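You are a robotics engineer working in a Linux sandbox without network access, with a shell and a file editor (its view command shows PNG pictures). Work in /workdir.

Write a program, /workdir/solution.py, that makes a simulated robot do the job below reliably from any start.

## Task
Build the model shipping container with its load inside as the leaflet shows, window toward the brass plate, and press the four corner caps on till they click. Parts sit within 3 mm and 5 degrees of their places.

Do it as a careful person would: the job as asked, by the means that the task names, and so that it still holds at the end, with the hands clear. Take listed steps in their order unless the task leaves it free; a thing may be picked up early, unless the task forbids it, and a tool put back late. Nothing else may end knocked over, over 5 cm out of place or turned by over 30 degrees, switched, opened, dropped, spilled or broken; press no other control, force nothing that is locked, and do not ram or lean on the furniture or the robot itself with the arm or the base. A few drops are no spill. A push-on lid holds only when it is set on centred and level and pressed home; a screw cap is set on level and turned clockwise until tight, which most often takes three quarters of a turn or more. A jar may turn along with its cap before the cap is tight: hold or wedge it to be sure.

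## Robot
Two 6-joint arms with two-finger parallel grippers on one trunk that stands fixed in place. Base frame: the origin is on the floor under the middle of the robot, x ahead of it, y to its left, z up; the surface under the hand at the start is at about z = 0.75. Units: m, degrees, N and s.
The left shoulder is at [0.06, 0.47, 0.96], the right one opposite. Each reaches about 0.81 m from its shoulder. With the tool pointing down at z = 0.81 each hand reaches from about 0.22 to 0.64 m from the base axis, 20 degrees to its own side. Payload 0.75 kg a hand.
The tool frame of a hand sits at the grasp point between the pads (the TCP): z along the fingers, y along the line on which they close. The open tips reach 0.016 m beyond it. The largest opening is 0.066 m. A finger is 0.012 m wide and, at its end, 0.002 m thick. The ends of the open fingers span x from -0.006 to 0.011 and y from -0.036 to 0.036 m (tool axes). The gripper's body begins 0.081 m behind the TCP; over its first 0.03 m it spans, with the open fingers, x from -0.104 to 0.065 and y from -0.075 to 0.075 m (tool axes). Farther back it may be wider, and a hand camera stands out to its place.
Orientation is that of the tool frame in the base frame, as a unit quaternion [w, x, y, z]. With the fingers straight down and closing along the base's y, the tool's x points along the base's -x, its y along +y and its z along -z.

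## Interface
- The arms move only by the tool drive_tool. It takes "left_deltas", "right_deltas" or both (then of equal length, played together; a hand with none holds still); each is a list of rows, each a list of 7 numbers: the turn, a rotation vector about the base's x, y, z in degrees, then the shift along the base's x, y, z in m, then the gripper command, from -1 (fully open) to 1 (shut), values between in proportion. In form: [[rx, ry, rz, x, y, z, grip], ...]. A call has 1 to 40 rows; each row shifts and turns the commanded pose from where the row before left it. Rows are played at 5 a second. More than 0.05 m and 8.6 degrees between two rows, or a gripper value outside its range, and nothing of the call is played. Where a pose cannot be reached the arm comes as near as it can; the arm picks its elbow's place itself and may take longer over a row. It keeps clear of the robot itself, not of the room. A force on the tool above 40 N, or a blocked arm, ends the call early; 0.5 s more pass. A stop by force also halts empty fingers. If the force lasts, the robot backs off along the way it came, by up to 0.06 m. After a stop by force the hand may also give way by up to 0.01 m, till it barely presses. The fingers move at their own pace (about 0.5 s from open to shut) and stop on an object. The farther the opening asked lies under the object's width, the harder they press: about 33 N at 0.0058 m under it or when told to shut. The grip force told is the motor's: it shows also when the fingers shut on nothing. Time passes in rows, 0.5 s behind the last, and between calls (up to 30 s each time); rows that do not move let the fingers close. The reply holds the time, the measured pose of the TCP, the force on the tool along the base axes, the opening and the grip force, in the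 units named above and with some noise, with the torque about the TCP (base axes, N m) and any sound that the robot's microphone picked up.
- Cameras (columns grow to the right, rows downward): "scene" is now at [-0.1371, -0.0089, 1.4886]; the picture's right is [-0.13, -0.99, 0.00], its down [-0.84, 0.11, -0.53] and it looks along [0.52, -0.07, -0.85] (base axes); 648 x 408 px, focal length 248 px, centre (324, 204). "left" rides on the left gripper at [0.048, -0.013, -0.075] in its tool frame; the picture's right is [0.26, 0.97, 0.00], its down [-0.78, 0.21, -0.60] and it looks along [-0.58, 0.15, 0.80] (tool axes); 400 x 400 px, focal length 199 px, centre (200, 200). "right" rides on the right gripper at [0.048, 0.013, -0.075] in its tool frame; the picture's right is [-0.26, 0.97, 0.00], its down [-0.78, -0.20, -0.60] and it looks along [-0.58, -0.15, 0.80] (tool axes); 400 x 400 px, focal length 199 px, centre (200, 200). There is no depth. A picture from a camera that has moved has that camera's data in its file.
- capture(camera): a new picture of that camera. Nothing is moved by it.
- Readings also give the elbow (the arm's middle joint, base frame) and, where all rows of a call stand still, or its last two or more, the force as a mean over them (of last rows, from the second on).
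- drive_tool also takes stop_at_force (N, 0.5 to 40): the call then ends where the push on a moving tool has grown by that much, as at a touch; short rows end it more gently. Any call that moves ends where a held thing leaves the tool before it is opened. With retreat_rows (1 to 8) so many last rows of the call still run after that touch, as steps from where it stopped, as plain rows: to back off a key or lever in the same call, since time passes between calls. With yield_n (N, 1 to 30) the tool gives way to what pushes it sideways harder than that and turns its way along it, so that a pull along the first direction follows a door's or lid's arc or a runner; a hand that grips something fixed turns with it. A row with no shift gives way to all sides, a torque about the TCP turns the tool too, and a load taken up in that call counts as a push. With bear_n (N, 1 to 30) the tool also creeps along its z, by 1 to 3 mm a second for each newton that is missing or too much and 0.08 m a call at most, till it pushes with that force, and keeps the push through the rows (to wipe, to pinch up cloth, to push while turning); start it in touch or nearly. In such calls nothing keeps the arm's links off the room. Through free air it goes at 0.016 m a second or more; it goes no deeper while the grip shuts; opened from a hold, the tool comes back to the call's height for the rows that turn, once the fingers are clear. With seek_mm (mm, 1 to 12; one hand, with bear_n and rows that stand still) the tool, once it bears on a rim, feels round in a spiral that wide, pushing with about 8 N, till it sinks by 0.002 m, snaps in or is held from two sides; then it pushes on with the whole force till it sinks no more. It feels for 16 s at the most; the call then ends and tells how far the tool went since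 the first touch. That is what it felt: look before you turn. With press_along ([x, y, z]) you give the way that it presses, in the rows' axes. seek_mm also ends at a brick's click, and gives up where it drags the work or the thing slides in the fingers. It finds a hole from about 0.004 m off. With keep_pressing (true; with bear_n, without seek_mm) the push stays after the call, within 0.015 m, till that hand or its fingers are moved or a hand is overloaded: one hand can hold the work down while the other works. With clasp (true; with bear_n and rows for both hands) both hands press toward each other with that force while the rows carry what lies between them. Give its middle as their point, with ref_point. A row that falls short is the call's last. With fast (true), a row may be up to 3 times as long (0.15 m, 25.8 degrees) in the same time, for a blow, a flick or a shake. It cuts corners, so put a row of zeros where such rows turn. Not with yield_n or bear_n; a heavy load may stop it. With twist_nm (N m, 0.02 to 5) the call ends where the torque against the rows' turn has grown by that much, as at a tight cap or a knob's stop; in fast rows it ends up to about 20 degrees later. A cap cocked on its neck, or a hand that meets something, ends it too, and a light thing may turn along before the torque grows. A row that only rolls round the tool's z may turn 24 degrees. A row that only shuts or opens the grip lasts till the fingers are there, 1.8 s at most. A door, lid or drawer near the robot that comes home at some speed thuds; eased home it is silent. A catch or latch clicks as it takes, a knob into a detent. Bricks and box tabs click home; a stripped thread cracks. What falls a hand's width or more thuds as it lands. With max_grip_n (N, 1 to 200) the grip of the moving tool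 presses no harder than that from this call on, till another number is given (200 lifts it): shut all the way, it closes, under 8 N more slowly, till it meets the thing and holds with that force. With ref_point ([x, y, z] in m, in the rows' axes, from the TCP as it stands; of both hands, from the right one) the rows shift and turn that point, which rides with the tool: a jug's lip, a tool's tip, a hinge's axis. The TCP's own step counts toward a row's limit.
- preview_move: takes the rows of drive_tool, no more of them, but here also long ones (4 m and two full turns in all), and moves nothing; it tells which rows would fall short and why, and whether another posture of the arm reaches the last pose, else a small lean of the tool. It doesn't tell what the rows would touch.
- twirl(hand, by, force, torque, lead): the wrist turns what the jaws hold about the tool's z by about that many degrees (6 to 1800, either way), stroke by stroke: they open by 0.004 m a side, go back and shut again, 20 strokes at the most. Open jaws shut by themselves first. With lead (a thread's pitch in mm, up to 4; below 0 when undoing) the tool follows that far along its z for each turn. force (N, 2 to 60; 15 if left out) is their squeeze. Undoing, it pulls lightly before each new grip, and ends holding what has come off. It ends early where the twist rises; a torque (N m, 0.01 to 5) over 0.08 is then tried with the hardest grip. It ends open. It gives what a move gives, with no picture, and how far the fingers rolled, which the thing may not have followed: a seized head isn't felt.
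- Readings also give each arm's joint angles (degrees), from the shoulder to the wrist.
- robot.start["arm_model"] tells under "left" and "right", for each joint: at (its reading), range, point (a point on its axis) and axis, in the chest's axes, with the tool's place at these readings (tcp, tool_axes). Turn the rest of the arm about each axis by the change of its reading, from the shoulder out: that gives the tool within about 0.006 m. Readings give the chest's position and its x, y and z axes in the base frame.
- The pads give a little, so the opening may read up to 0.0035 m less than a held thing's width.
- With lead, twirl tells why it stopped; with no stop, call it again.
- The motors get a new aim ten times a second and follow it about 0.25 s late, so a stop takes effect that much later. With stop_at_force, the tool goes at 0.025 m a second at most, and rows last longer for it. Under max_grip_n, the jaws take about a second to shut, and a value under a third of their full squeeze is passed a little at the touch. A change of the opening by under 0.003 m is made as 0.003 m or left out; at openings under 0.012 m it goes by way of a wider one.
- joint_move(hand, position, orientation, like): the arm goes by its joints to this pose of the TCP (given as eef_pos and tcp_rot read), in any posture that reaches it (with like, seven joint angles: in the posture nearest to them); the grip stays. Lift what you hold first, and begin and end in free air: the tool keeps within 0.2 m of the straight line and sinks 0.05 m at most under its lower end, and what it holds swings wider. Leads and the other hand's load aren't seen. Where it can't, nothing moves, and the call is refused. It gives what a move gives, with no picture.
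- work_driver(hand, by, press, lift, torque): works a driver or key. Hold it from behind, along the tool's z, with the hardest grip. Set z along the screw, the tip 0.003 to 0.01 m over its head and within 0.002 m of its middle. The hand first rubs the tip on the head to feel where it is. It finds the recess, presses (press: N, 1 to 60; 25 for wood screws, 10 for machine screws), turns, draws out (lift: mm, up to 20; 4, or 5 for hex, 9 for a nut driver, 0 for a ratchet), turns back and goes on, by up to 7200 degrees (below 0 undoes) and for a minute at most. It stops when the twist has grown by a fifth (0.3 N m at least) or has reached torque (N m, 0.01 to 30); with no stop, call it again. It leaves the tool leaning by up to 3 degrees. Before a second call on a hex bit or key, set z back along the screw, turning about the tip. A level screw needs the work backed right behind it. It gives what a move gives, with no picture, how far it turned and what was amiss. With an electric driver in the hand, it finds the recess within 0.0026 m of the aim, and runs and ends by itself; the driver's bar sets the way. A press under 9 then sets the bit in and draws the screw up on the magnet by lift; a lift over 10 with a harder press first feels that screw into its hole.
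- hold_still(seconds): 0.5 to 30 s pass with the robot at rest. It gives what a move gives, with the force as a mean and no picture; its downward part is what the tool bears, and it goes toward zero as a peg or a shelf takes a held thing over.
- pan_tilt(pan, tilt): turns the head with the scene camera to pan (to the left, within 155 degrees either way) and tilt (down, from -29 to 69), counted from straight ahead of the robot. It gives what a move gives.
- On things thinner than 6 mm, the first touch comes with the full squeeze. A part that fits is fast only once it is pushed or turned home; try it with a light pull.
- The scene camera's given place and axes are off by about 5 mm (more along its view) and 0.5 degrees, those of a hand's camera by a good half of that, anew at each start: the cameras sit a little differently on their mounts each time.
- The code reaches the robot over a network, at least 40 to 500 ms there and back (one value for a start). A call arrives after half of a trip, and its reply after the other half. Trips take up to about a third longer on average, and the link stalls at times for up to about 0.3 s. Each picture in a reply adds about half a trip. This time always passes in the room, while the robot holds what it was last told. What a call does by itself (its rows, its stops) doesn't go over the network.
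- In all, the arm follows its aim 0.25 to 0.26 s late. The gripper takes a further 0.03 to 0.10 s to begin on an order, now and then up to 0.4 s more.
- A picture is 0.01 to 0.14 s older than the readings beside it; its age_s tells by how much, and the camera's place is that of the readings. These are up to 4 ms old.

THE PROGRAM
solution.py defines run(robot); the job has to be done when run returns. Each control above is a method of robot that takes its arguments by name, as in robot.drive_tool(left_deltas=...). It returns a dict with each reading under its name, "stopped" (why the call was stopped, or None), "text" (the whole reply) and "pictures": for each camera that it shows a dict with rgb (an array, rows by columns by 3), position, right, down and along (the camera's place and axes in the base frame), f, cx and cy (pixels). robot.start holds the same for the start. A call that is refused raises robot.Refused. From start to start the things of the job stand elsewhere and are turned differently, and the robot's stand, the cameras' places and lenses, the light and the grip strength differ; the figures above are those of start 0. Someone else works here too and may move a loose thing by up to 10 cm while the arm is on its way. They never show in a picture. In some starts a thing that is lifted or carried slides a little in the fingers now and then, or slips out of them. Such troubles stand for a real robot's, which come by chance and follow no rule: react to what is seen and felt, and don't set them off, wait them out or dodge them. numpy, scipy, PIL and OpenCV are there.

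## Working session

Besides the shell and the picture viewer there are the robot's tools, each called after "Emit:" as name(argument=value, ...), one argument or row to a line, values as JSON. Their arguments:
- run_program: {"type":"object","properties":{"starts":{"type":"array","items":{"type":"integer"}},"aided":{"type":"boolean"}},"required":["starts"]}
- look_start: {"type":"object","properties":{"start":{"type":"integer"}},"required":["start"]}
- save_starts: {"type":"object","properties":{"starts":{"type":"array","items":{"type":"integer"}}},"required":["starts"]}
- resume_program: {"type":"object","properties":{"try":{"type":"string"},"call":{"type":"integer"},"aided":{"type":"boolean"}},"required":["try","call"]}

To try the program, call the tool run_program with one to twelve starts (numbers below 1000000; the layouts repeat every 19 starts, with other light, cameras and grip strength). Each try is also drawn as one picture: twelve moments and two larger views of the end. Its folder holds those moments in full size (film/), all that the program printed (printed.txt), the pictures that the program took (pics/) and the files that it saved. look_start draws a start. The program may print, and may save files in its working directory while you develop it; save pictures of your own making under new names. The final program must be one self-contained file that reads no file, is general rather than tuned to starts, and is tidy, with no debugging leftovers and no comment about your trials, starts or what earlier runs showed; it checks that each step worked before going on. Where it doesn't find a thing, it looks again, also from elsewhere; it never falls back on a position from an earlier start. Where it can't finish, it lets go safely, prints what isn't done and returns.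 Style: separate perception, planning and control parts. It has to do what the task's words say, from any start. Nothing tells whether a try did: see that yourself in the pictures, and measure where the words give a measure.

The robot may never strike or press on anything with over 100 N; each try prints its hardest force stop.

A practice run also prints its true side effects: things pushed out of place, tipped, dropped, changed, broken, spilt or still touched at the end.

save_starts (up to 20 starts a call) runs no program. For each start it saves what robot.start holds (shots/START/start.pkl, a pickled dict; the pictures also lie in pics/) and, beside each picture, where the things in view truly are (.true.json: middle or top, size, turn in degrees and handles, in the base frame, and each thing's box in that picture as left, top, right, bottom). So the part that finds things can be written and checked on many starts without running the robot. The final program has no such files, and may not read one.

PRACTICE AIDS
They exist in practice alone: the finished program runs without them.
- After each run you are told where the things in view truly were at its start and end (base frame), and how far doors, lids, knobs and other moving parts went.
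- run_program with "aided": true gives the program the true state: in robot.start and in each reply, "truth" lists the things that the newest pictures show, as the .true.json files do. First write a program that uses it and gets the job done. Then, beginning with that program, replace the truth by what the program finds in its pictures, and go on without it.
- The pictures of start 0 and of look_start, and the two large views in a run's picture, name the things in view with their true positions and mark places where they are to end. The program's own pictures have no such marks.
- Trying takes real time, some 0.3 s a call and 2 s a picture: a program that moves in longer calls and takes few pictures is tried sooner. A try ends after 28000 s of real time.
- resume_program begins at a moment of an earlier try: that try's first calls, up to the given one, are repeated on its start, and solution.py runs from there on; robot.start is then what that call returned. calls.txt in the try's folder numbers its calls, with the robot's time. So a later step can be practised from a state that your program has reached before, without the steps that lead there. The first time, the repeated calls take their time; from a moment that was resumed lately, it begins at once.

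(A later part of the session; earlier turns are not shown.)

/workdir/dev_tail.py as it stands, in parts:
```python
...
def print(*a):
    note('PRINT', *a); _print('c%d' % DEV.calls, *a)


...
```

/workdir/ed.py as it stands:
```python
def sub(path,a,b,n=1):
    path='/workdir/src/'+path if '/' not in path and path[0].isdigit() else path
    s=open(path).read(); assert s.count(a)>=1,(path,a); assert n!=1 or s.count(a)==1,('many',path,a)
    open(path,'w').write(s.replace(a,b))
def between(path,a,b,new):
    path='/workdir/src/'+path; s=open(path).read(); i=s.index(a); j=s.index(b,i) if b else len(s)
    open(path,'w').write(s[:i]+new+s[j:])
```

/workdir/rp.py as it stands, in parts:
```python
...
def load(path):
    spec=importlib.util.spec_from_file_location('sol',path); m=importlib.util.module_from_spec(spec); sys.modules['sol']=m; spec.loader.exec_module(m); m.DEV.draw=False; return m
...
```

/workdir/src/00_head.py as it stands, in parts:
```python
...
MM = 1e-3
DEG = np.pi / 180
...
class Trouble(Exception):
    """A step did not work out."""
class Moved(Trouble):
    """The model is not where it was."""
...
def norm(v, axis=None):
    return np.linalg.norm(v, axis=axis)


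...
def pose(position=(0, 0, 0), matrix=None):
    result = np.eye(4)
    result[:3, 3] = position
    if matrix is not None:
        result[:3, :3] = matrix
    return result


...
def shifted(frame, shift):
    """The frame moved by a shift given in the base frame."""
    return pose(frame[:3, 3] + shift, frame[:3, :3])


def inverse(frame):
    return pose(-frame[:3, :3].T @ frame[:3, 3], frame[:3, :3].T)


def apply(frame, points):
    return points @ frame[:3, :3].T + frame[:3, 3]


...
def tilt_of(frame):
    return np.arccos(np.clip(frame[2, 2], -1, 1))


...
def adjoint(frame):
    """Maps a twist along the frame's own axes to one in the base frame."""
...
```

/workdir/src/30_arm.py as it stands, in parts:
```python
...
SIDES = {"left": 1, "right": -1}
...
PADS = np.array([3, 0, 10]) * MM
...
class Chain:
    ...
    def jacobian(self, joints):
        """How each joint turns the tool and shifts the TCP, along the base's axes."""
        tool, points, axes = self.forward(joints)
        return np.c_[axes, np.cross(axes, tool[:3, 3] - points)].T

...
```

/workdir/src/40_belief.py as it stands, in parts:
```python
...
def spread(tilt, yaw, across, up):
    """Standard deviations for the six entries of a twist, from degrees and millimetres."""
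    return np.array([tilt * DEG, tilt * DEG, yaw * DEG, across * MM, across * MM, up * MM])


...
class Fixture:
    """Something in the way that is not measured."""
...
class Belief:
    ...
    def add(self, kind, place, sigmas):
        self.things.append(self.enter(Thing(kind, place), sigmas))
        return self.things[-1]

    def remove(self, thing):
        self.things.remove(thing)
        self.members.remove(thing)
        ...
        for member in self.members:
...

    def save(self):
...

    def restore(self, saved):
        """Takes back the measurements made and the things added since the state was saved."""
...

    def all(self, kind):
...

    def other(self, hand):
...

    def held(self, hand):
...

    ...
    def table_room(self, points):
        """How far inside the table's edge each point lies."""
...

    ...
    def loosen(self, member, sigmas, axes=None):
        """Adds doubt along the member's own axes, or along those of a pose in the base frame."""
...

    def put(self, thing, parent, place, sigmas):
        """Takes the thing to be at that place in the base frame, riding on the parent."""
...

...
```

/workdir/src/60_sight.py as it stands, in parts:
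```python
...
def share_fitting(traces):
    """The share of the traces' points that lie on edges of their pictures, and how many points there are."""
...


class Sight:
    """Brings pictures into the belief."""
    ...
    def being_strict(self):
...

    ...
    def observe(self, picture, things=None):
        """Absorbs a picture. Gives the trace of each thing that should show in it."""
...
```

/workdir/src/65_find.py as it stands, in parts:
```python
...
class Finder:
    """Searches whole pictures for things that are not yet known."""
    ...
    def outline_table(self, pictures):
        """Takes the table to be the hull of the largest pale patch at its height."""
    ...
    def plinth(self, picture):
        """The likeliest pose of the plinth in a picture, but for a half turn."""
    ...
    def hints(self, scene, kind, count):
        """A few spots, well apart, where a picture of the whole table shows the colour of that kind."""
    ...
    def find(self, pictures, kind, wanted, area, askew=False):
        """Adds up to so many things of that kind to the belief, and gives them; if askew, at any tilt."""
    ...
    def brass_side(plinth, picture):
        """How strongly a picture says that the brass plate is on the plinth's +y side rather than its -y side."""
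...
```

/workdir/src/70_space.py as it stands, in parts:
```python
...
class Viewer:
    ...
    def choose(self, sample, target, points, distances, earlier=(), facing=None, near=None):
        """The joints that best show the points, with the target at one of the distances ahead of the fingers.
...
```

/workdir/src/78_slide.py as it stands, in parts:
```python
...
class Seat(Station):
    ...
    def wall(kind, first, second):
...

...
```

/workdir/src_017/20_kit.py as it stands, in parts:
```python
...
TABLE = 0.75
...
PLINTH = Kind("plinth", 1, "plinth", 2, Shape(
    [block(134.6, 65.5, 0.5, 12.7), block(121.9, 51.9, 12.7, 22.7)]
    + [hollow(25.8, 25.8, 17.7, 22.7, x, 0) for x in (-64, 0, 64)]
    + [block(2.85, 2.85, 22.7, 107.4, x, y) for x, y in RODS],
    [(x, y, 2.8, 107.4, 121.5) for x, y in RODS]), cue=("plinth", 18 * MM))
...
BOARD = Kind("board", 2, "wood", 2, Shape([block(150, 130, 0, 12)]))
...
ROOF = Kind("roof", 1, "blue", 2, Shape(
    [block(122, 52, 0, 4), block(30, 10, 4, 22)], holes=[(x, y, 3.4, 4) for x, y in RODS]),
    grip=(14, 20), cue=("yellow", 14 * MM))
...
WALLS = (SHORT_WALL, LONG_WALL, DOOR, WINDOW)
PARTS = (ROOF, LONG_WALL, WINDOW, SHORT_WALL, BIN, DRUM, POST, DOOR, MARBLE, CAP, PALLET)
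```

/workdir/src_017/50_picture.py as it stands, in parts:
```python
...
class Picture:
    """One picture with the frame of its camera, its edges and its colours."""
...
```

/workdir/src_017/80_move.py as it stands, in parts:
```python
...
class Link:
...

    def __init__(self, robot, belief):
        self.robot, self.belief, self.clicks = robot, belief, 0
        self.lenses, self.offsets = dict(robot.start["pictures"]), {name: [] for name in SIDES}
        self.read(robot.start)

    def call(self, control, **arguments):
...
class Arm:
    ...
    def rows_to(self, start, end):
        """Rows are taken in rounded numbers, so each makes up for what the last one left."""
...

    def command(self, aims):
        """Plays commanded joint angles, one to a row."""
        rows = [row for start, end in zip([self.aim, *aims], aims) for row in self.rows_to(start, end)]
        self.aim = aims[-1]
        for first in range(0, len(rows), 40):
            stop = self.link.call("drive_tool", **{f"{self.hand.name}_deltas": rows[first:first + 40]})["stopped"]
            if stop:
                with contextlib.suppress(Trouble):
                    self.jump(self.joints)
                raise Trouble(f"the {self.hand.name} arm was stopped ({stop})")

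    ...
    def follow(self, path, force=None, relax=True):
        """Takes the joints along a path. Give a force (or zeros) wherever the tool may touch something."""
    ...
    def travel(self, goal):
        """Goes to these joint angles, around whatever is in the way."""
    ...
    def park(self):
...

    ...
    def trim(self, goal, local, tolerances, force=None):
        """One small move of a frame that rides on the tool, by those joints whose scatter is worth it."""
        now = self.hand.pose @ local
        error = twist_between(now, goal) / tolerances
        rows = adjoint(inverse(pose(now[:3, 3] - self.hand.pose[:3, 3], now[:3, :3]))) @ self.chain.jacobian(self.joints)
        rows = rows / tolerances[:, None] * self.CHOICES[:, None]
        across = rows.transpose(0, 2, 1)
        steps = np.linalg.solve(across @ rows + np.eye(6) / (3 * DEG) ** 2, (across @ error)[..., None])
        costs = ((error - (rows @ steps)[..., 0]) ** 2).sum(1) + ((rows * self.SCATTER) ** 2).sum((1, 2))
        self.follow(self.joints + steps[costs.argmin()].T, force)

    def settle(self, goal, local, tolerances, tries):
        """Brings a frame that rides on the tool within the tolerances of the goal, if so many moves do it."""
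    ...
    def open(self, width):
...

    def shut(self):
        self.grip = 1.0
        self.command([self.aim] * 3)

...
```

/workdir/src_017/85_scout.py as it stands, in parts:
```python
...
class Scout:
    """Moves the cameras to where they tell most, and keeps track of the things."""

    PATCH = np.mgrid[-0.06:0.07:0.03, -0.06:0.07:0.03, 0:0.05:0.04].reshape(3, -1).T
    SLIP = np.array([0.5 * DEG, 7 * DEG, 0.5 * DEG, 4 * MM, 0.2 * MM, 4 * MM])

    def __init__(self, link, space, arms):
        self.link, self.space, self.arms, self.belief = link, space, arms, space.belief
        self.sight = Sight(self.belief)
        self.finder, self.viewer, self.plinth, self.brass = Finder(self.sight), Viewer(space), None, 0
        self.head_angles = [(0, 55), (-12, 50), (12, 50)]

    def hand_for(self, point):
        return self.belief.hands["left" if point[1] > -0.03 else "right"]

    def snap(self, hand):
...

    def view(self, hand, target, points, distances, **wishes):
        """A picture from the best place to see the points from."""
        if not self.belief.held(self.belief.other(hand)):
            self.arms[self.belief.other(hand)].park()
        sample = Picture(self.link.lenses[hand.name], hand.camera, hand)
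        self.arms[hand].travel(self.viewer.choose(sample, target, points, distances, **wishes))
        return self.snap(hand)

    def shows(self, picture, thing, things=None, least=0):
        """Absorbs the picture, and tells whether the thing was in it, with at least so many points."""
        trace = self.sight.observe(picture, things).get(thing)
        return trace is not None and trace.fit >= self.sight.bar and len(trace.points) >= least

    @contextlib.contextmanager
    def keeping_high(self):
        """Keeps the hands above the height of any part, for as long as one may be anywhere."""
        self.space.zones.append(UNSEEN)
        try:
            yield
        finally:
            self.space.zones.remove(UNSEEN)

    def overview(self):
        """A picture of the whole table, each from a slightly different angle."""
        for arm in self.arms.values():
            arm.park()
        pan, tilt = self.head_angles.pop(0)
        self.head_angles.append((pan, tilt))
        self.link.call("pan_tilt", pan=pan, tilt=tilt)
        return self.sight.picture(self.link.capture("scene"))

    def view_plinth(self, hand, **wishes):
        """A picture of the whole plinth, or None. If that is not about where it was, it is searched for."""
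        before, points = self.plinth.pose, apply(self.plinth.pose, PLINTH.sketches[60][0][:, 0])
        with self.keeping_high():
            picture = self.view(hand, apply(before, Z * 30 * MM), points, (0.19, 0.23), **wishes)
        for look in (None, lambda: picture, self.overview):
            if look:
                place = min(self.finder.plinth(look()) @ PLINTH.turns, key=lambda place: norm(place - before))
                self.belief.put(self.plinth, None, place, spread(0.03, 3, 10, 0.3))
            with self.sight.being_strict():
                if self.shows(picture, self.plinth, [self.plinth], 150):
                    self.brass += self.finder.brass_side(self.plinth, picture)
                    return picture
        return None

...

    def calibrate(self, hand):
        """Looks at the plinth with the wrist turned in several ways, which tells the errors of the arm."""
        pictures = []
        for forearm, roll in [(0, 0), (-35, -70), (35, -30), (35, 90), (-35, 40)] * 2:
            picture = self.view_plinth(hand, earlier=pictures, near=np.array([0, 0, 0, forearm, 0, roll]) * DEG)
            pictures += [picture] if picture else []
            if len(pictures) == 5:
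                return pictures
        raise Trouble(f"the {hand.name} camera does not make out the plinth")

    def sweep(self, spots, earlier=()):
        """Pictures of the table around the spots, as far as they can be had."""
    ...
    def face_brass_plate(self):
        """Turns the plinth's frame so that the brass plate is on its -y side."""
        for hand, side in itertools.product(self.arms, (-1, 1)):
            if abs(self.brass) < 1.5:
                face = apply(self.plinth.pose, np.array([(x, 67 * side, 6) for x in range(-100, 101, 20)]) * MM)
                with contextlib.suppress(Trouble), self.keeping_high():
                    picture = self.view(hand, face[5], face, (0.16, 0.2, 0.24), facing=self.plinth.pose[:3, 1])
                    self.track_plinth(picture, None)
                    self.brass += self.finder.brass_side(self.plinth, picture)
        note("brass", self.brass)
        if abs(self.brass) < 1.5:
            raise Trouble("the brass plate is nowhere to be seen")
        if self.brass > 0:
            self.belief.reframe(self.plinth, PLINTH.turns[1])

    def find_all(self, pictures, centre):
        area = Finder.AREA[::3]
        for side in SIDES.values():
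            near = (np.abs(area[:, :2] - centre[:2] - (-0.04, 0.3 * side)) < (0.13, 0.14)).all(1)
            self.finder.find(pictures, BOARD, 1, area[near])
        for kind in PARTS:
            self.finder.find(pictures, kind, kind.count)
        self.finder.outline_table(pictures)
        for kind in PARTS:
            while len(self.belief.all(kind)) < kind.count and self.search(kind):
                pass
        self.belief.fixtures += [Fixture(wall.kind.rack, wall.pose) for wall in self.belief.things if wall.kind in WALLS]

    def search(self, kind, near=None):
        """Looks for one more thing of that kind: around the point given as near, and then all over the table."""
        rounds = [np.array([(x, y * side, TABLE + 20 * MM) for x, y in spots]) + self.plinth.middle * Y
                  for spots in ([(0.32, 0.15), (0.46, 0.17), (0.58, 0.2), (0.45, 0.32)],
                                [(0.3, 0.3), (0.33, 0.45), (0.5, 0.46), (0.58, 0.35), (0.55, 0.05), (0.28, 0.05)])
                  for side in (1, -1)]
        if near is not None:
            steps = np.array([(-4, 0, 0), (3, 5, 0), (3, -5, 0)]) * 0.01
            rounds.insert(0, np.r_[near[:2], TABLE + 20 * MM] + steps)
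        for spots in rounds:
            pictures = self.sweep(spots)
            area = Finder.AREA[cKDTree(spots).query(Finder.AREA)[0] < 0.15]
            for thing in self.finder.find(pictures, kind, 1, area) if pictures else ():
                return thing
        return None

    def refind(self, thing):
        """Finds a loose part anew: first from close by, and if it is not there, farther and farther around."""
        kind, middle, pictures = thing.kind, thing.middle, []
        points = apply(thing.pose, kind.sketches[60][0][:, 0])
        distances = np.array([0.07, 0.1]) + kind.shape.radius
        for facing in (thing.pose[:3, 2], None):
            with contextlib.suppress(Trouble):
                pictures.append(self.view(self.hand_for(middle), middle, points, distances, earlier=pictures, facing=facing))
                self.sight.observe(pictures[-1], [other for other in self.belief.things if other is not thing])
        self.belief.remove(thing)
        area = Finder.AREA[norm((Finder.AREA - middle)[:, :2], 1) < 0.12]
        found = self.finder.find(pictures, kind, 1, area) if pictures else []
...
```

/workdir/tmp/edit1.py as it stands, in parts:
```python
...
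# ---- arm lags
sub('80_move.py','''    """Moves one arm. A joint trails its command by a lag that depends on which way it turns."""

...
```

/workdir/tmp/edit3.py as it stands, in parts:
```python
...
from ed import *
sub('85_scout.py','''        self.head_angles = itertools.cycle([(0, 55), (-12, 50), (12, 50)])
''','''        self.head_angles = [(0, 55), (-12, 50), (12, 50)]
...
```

```bash
cd /workdir; cat > tmp/e5.py <<'E'
import sys; sys.path.insert(0,'.')
from ed import *
f='80_move.py'
sub(f,'''    def command(self, aims):
        """Plays commanded joint angles, one to a row."""
        rows = [row for start, end in zip([self.aim, *aims], aims) for row in self.rows_to(start, end)]
        self.aim = aims[-1]
        for first in range(0, len(rows), 40):
            stop = self.link.call("drive_tool", **{f"{self.hand.name}_deltas": rows[first:first + 40]})["stopped"]
''','''    def command(self, aims, **options):
        """Plays commanded joint angles, one to a row."""
        rows = [row for start, end in zip([self.aim, *aims], aims) for row in self.rows_to(start, end)]
        self.aim = aims[-1]
        for first in range(0, len(rows), 40):
            options[f"{self.hand.name}_deltas"] = rows[first:first + 40]
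            stop = self.link.call("drive_tool", **options)["stopped"]
''')
between(f,'    def shut(self',None,'''    def shut(self, squeeze=200):
        self.grip = 1.0
        self.command([self.aim] * (3 if squeeze > 30 else 8), max_grip_n=squeeze)

    def holds(self, width):
        return self.grip == 1 and max(width - 4.5 * MM, width / 2) < self.hand.opening < width + 2 * MM
''')
sub(f,'''        rows = adjoint(inverse(pose(now[:3, 3] - self.hand.pose[:3, 3], now[:3, :3]))) @ self.chain.jacobian(self.joints)
''','''        rows = adjoint(inverse(shifted(now, -self.hand.pose[:3, 3]))) @ self.chain.jacobian(self.joints)
''')

f='85_scout.py'
between(f,'    PATCH = ','    def __init__','''    PATCH = np.mgrid[-0.06:0.07:0.03, -0.06:0.07:0.03, 0:0.05:0.04].reshape(3, -1).T

''')
between(f,'    def view(self','    @contextlib.contextmanager','''    def go_and_look(self, hand, target, points, distances, **wishes):
        """Takes a hand to the best place to see the points from."""
        sample = Picture(self.link.lenses[hand.name], hand.camera, hand)
        self.arms[hand].travel(self.viewer.choose(sample, target, points, distances, **wishes))

    def clear(self, hand):
        """Parks a hand, unless it holds something."""
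        if not self.belief.held(hand):
            self.arms[hand].park()

    def view(self, hand, target, points, distances, **wishes):
        """A picture from the best place to see the points from, by the other hand if that one is not free."""
        hand = self.belief.other(hand) if self.belief.held(hand) else hand
        self.clear(self.belief.other(hand))
        self.go_and_look(hand, target, points, distances, **wishes)
        return self.snap(hand)

''')
sub(f,'''        for arm in self.arms.values():
            arm.park()
        pan, tilt''','''        for hand in self.arms:
            self.clear(hand)
        pan, tilt''')
between(f,'    def view_plinth(self','    def calibrate(self','''    def model(self):
        return [thing for thing in self.belief.things if self.plinth in (thing, thing.parent)]

    def view_plinth(self, hand, **wishes):
        """A picture of the whole model, or None. If that is not about where it was, it is searched for."""
        before, points = self.plinth.pose, apply(self.plinth.pose, PLINTH.sketches[60][0][:, 0])
        with self.keeping_high():
            picture = self.view(hand, apply(before, Z * 30 * MM), points, (0.19, 0.23), **wishes)
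        for look, doubt in (None, 0.02), (None, 0.25), (lambda: picture, 1), (self.overview, 1):
            found = look and min(self.finder.plinth(look()) @ PLINTH.turns, key=lambda place: norm(place - before))
            saved = self.belief.save()
            if look:
                self.belief.put(self.plinth, None, found, spread(0.03, 0, 0, 0.3))
            self.belief.loosen(self.plinth, doubt * spread(0, 3, 10, 0))
            with self.sight.being_strict():
                fit, count = share_fitting(self.sight.observe(picture, self.model()).values())
            if fit > Sight.CLEAR and count > 150:
                self.brass += self.finder.brass_side(self.plinth, picture)
                return picture
            self.belief.restore(saved)
        return None

    def locate_plinth(self, hand):
        """Measures the model anew, and gives the picture."""
        for roll in 0, 60, -60, 0:
            with contextlib.suppress(Trouble):
                picture = self.view_plinth(hand, near=np.eye(6)[5] * roll * DEG if roll else None)
                if picture:
                    return picture
            hand = self.belief.other(hand)
        raise Trouble("the plinth is not to be made out")

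''')
sub(f,'facing=self.plinth.pose[:3, 1])','facing=[self.plinth.pose[:3, 1]])')
between(f,'    def find_all(self',None,'''    def find_all(self, pictures, centre):
        area = Finder.AREA[::3]
        for side in SIDES.values():
            near = (np.abs(area[:, :2] - centre[:2] - (-0.04, 0.3 * side)) < (0.13, 0.14)).all(1)
            self.finder.find(pictures, BOARD, 1, area[near])
        self.finder.outline_table(pictures)
        for kind in PARTS:
            for thing in self.finder.find(pictures, kind, kind.count, self.finder.area()):
                thing.sure = self.convincing(thing) and tilt_of(thing.pose) < 8 * DEG
        for thing in [thing for thing in self.belief.things if thing.kind in PARTS and not self.convincing(thing)]:
            self.refind(thing)
        for kind in PARTS:
            while len(self.belief.all(kind)) < kind.count and self.search(kind):
                pass
        walls = [thing for thing in self.belief.things if thing.kind in WALLS]
        self.belief.fixtures += [Fixture(wall.kind.rack, wall.pose) for wall in walls]

    @staticmethod
    def convincing(thing):
        return thing is not None and thing.worth > (1.25 if thing.kind in WALLS else 1.45)

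    def haunts(self, kind, near):
        """Groups of spots to look at for a thing: near the point given, where its colour shows, and everywhere."""
        if near is not None:
            yield np.r_[near[:2], TABLE + 20 * MM] + np.array([(-4, 0, 0), (3, 5, 0), (3, -5, 0)]) * 0.01
        scene = self.overview()
        self.sight.observe(scene)
        yield from self.finder.hints(scene, kind, 3)[:, None] + np.array([(-2, 0, 0), (2, 0, 0)]) * 0.01
        spots = np.mgrid[0.3:0.62:0.14, -0.56:0.6:0.14, 0:1].reshape(3, -1).T + Z * (TABLE + 20 * MM)
        spots = spots[self.belief.table_room(spots) > -30 * MM]
        rows = [spots[spots[:, 1] == y] for y in np.unique(spots[:, 1])]
        yield from sorted(rows, key=lambda row: abs(row[0, 1] - (0 if near is None else near[1])))

    def search(self, kind, near=None, doubtful=None):
        """Looks for one more thing of that kind. If none is convincing, the best of the doubtful ones is taken."""
        earlier = []
        for spots in self.haunts(kind, near):
            pictures = self.sweep(spots)
            found = pictures and self.finder.find(pictures + earlier, kind, 1, self.finder.area(spots, 0.14))
            thing, earlier = found and self.inspect(found[0]), pictures
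            if self.convincing(thing or None):
                return thing
            if thing:
                self.belief.remove(thing)
                doubtful = max(thing, doubtful or thing, key=lambda thing: thing.worth)
        if doubtful:
            return self.inspect(self.belief.add(kind, doubtful.pose, spread(2, 2, 1.5, 1.5)))
        return None

    def inspect(self, thing):
        """Finds a loose part anew from close by. Gives None if it is not about there."""
        kind, middle, pictures = thing.kind, thing.middle, []
        points, distances = apply(thing.pose, kind.sketches[60][0][:, 0]), np.array([0.07, 0.1]) + kind.shape.radius
        for facing in [thing.pose[:3, 2]], None, [X, Y]:
            with contextlib.suppress(Trouble):
                pictures.append(self.view(self.hand_for(middle), middle, points, distances, earlier=pictures,
                                          facing=facing))
                self.sight.observe(pictures[-1], [other for other in self.belief.things if other is not thing])
        self.belief.remove(thing)
        for found in self.finder.find(pictures, kind, 1, self.finder.area(middle[None], 0.11), askew=True):
            found.sure = norm(found.middle - middle) < 50 * MM
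            return found
        return None

    def refind(self, thing):
        """Finds a loose part anew: first from close by, and if it is not there, farther and farther around."""
        found = self.inspect(thing)
        if self.convincing(found):
            return found
        if found:
            self.belief.remove(found)
        return self.search(thing.kind, thing.middle, found)

    def confirm(self, thing, hand):
        """Measures a part that is about to be taken. False if it is not about where it was."""
        picture, tipped = self.snap(hand), tilt_of(thing.pose) > 4 * DEG or thing.kind in WALLS
        self.belief.loosen(thing, spread(2 * tipped, 3, 3, 1 * tipped), pose(thing.middle))
        thing.sure = share_fitting([self.sight.observe(picture).get(thing)])[0] > Sight.GOOD
        if thing.sure and thing.parent is None:
            self.finder.settle(thing, [picture])
        return thing.sure

    def track_plinth(self, picture):
        """Absorbs a picture of the model, which may have been pushed a little, or moved. Gives the traces."""
        things, saved = [thing for thing in self.belief.things if not isinstance(thing.parent, Hand)], self.belief.save()
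        for sigmas in spread(0, 0.1, 0.25, 0), spread(0, 2, 5, 0):
            self.belief.loosen(self.plinth, sigmas)
            traces = self.sight.observe(picture, things)
            fit, count = share_fitting(map(traces.get, self.model()))
            if (Sight.GOOD - fit) * count < 12:
                return traces
            self.belief.restore(saved)
        raise Moved("the model has been moved")

    def watch(self, thing, eyes):
        """Measures the model and a held part, which may have slid in the fingers, by the cameras of those hands."""
        pictures = [self.snap(hand) for hand in eyes]
        for picture in pictures:
            self.track_plinth(picture)
        self.sight.follow(thing, pictures, thing.parent.pose @ pose(PADS))

    def post_lookout(self, thing):
        """Puts the free hand where it sees the lower corners of a held part. Gives the hands that see the part."""
        holder, marks = thing.parent, thing.shape.marks[:, 0]
        points, facing = apply(shifted(thing.pose, -8 * MM * Z), marks), None
        chosen = points[:, 2] < points[:, 2].min() + 10 * MM
        if thing.kind in WALLS + (ROOF,):
            chosen = (marks[:, 2] < 8 * MM) & (np.abs(marks[:, 0]) > thing.shape.high[0] - 15 * MM)
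        else:
            facing = [holder.pose[:3, 1], 0.8 * np.cross(holder.pose[:3, 1], Z)]
        points = points[chosen][::chosen.sum() // 40 + 1] + (facing is not None) * 8 * MM * Z
        try:
            self.go_and_look(self.belief.other(holder), points.mean(0), points, (0.09, 0.13, 0.17, 0.22), facing=facing)
        except Trouble:
            return [holder]
        return [holder, self.belief.other(holder)]
''')
sub(f,'''                    self.track_plinth(picture, None)''','''                    self.track_plinth(picture)''')
sub(f,'''            found = pictures and self.finder.find(pictures + earlier, kind, 1, self.finder.area(spots, 0.14))
            thing, earlier = found and self.inspect(found[0]), pictures
            if self.convincing(thing or None):
''','''            found = self.finder.find(pictures + earlier, kind, 1, self.finder.area(spots, 0.14))
            thing, earlier = self.inspect(found[0]) if found else None, pictures
            if self.convincing(thing):
''')
E
python3 tmp/e5.py; python3 - <<'E'
import pickle,glob,numpy as np
R={}
for f in glob.glob('/workdir/tmp/f_017*'):
    for k,c,fit,n in pickle.load(open(f,'rb')): R.setdefault(k,[]).append((round(fit,2),n,f[23:-4],c))
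for k,v in R.items(): v.sort(); print(k,len(v),'median',v[len(v)//2][:2],v[:5])
E
```

```text
pallet 41 median (np.float32(0.98), 143) [(np.float32(0.06), 147, 't14', 111), (np.float32(0.25), 147, 't16', 86), (np.float32(0.25), 147, 't3', 121), (np.float32(0.49), 147, 't6', 136), (np.float32(0.54), 164, 't6', 107)]
bin 30 median (np.float32(0.98), 121) [(np.float32(0.45), 136, 't6', 190), (np.float32(0.91), 145, 't17', 191), (np.float32(0.94), 143, 't6', 275), (np.float32(0.94), 143, 't7', 251), (np.float32(0.96), 112, 't7', 397)]
marble block 10 median (np.float32(1.0), 78) [(np.float32(0.94), 84, 't5', 213), (np.float32(0.97), 78, 't16', 273), (np.float32(0.97), 85, 't14', 221), (np.float32(1.0), 70, 't17', 219), (np.float32(1.0), 76, 't3', 263)]
drum 11 median (np.float32(0.99), 83) [(np.float32(0.86), 83, 't6', 254), (np.float32(0.95), 81, 't8', 1488), (np.float32(0.95), 85, 't14', 238), (np.float32(0.98), 81, 't5', 234), (np.float32(0.98), 83, 't3', 290)]
post 49 median (np.float32(0.93), 246) [(np.float32(0.51), 204, 't12', 383), (np.float32(0.65), 245, 't16', 447), (np.float32(0.66), 245, 't16', 459), (np.float32(0.67), 243, 't16', 433), (np.float32(0.68), 245, 't16', 437)]
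short wall 7 median (np.float32(0.98), 52) [(np.float32(0.96), 114, 't3', 439), (np.float32(0.97), 77, 't17', 416), (np.float32(0.97), 77, 't6', 399), (np.float32(0.98), 52, 't14', 390), (np.float32(0.98), 94, 't6', 401)]
long wall 6 median (np.float32(1.0), 276) [(np.float32(0.97), 410, 't6', 445), (np.float32(0.98), 263, 't16', 513), (np.float32(1.0), 263, 't14', 415), (np.float32(1.0), 276, 't17', 441), (np.float32(1.0), 276, 't3', 478)]
window 7 median (np.float32(1.0), 446) [(np.float32(0.97), 939, 't3', 782), (np.float32(0.98), 528, 't16', 549), (np.float32(1.0), 424, 't14', 452), (np.float32(1.0), 446, 't18', 458), (np.float32(1.0), 457, 't6', 475)]
door 7 median (np.float32(0.83), 77) [(np.float32(0.75), 77, 't18', 485), (np.float32(0.82), 116, 't16', 592), (np.float32(0.83), 52, 't3', 825), (np.float32(0.83), 77, 't3', 823), (np.float32(0.84), 77, 't14', 489)]
roof 7 median (np.float32(0.99), 335) [(np.float32(0.96), 353, 't3', 853), (np.float32(0.98), 344, 't17', 524), (np.float32(0.99), 330, 't14', 527), (np.float32(0.99), 335, 't6', 534), (np.float32(0.99), 338, 't18', 523)]
cap 28 median (np.float32(0.97), 33) [(np.float32(0.25), 34, 't3', 946), (np.float32(0.43), 32, 't3', 1006), (np.float32(0.54), 31, 't16', 677), (np.float32(0.9), 33, 't3', 1067), (np.float32(0.91), 33, 't17', 727)]
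```

```bash
cd /workdir && ls -la . src && wc -l src/*.py && cat build.sh
```

```text
.:
total 544
drwxr-xr-x  9 agent agent   4096 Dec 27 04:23 .
drwxr-xr-x 22 root  root    4096 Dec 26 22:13 ..
-rw-r--r--  1 agent agent    585 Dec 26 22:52 a1.py
-rw-r--r--  1 agent agent   2007 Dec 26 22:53 a2.py
-rw-r--r--  1 agent agent    515 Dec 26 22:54 a3.py
-rw-r--r--  1 agent agent   2155 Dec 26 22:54 a4.py
-rw-r--r--  1 agent agent    562 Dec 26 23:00 a5.py
-rw-r--r--  1 agent agent   1733 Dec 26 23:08 a6.py
-rw-r--r--  1 agent agent   1730 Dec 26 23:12 a7.py
-rw-r--r--  1 agent agent   1176 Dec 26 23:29 b1.py
-rw-r--r--  1 agent agent   2646 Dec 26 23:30 b2.py
-rw-r--r--  1 agent agent   1549 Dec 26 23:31 b3.py
-rw-r--r--  1 agent agent    861 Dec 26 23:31 b4.py
-rwxr-xr-x  1 agent agent    298 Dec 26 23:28 build.sh
-rw-r--r--  1 agent agent    293 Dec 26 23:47 c1.py
-rw-r--r--  1 agent agent   1835 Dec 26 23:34 c2.py
-rw-r--r--  1 agent agent    520 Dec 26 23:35 c3.py
-rw-r--r--  1 agent agent    284 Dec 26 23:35 c4.py
-rw-r--r--  1 agent agent   1558 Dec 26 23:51 c5.py
-rw-r--r--  1 agent agent    483 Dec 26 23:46 c6.py
-rw-r--r--  1 agent agent   1266 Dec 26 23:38 c7.py
-rw-r--r--  1 agent agent   1390 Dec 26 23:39 c8.py
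-rw-r--r--  1 agent agent    828 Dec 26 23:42 c9.py
-rw-r--r--  1 agent agent   1248 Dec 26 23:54 d1.py
-rw-r--r--  1 agent agent   1785 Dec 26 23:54 d2.py
-rw-r--r--  1 agent agent    898 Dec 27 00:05 d3.py
-rw-r--r--  1 agent agent    782 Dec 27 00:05 d4.py
-rw-r--r--  1 agent agent    813 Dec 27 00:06 d5.py
-rw-r--r--  1 agent agent    464 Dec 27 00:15 d6.py
-rw-r--r--  1 agent agent    648 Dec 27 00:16 d7.py
-rw-r--r--  1 agent agent    148 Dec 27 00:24 d8.py
-rw-r--r--  1 agent agent   6149 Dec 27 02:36 dev_tail.py
-rw-r--r--  1 agent agent  11621 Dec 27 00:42 e20.py
-rw-r--r--  1 agent agent   1520 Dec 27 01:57 e21.py
-rw-r--r--  1 agent agent    413 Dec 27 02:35 ed.py
-rw-r--r--  1 agent agent   4448 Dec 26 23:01 explib.py
-rw-r--r--  1 agent agent    640 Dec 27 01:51 f1.py
-rw-r--r--  1 agent agent    382 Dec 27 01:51 f2.py
-rw-r--r--  1 agent agent   1228 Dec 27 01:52 f3.py
-rw-r--r--  1 agent agent    803 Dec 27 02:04 f4.py
-rw-r--r--  1 agent agent   1663 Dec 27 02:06 f5.py
-rw-r--r--  1 agent agent    883 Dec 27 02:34 f6.py
-rw-r--r--  1 agent agent   6542 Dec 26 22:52 fit0.py
-rw-r--r--  1 agent agent    614 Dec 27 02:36 g1.py
-rw-r--r--  1 agent agent   1233 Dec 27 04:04 g2.py
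-rw-r--r--  1 agent agent   1744 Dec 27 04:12 g3.py
-rw-r--r--  1 agent agent   1845 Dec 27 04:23 g4.py
-rw-r--r--  1 agent agent 132183 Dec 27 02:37 lib.py
-rw-r--r--  1 agent agent   1197 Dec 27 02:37 lint.py
-rw-r--r--  1 agent agent   1575 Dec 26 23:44 off.py
drwxr-xr-x  2 agent agent   4096 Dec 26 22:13 pics
-rw-r--r--  1 agent agent    879 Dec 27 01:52 plot.py
-rw-r--r--  1 agent agent   1266 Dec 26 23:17 r1.py
-rw-r--r--  1 agent agent   1654 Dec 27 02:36 rp.py
drwxr-xr-x 44 agent agent   4096 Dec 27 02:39 runs
-rw-r--r--  1 agent agent    858 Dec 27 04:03 sh.py
drwxr-xr-x 23 agent agent   4096 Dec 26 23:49 shots
-rw-r--r--  1 agent agent 138332 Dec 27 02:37 solution.py
drwxr-xr-x  2 agent agent   4096 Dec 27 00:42 src
drwxr-xr-x  2 agent agent   4096 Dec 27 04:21 src_017
drwxr-xr-x  3 agent agent   4096 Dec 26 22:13 start0
-rw-r--r--  1 agent agent    942 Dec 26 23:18 sv.py
drwxr-xr-x  3 agent agent   4096 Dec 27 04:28 tmp
-rw-r--r--  1 agent agent   1185 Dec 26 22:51 tools.py
-rw-r--r--  1 agent agent    672 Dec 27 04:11 tr.py

src:
total 184
drwxr-xr-x 2 agent agent  4096 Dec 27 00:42 .
drwxr-xr-x 9 agent agent  4096 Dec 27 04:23 ..
-rw-r--r-- 1 agent agent  3274 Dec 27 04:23 00_head.py
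-rw-r--r-- 1 agent agent  8525 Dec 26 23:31 10_shape.py
-rw-r--r-- 1 agent agent  4710 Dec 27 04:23 20_kit.py
-rw-r--r-- 1 agent agent  5056 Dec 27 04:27 30_arm.py
-rw-r--r-- 1 agent agent  9915 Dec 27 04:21 40_belief.py
-rw-r--r-- 1 agent agent 11896 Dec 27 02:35 50_picture.py
-rw-r--r-- 1 agent agent  4948 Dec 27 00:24 55_search.py
-rw-r--r-- 1 agent agent  6337 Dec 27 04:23 60_sight.py
-rw-r--r-- 1 agent agent 13679 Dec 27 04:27 65_find.py
-rw-r--r-- 1 agent agent  9736 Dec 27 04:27 70_space.py
-rw-r--r-- 1 agent agent 10905 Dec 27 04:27 75_grasp.py
-rw-r--r-- 1 agent agent 10687 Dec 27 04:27 78_slide.py
-rw-r--r-- 1 agent agent 10977 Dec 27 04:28 80_move.py
-rw-r--r-- 1 agent agent 13464 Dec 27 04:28 85_scout.py
-rw-r--r-- 1 agent agent 13191 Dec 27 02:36 90_fit.py
-rw-r--r-- 1 agent agent  4521 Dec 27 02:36 95_job.py
   125 src/00_head.py
   164 src/10_shape.py
    79 src/20_kit.py
    95 src/30_arm.py
   234 src/40_belief.py
   221 src/50_picture.py
    97 src/55_search.py
   135 src/60_sight.py
   227 src/65_find.py
   165 src/70_space.py
   190 src/75_grasp.py
   196 src/78_slide.py
   212 src/80_move.py
   257 src/85_scout.py
   252 src/90_fit.py
   111 src/95_job.py
  2760 total
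#!/bin/bash
# build.sh        -> lib.py (for offline work);  build.sh dev -> solution.py with recorder;  build.sh final -> clean solution.py
cd /workdir; cat src/[0-9]*.py > lib.py
if [ "$1" = dev ]; then cat lib.py dev_tail.py > solution.py; fi
if [ "$1" = final ]; then cp lib.py solution.py; fi
```

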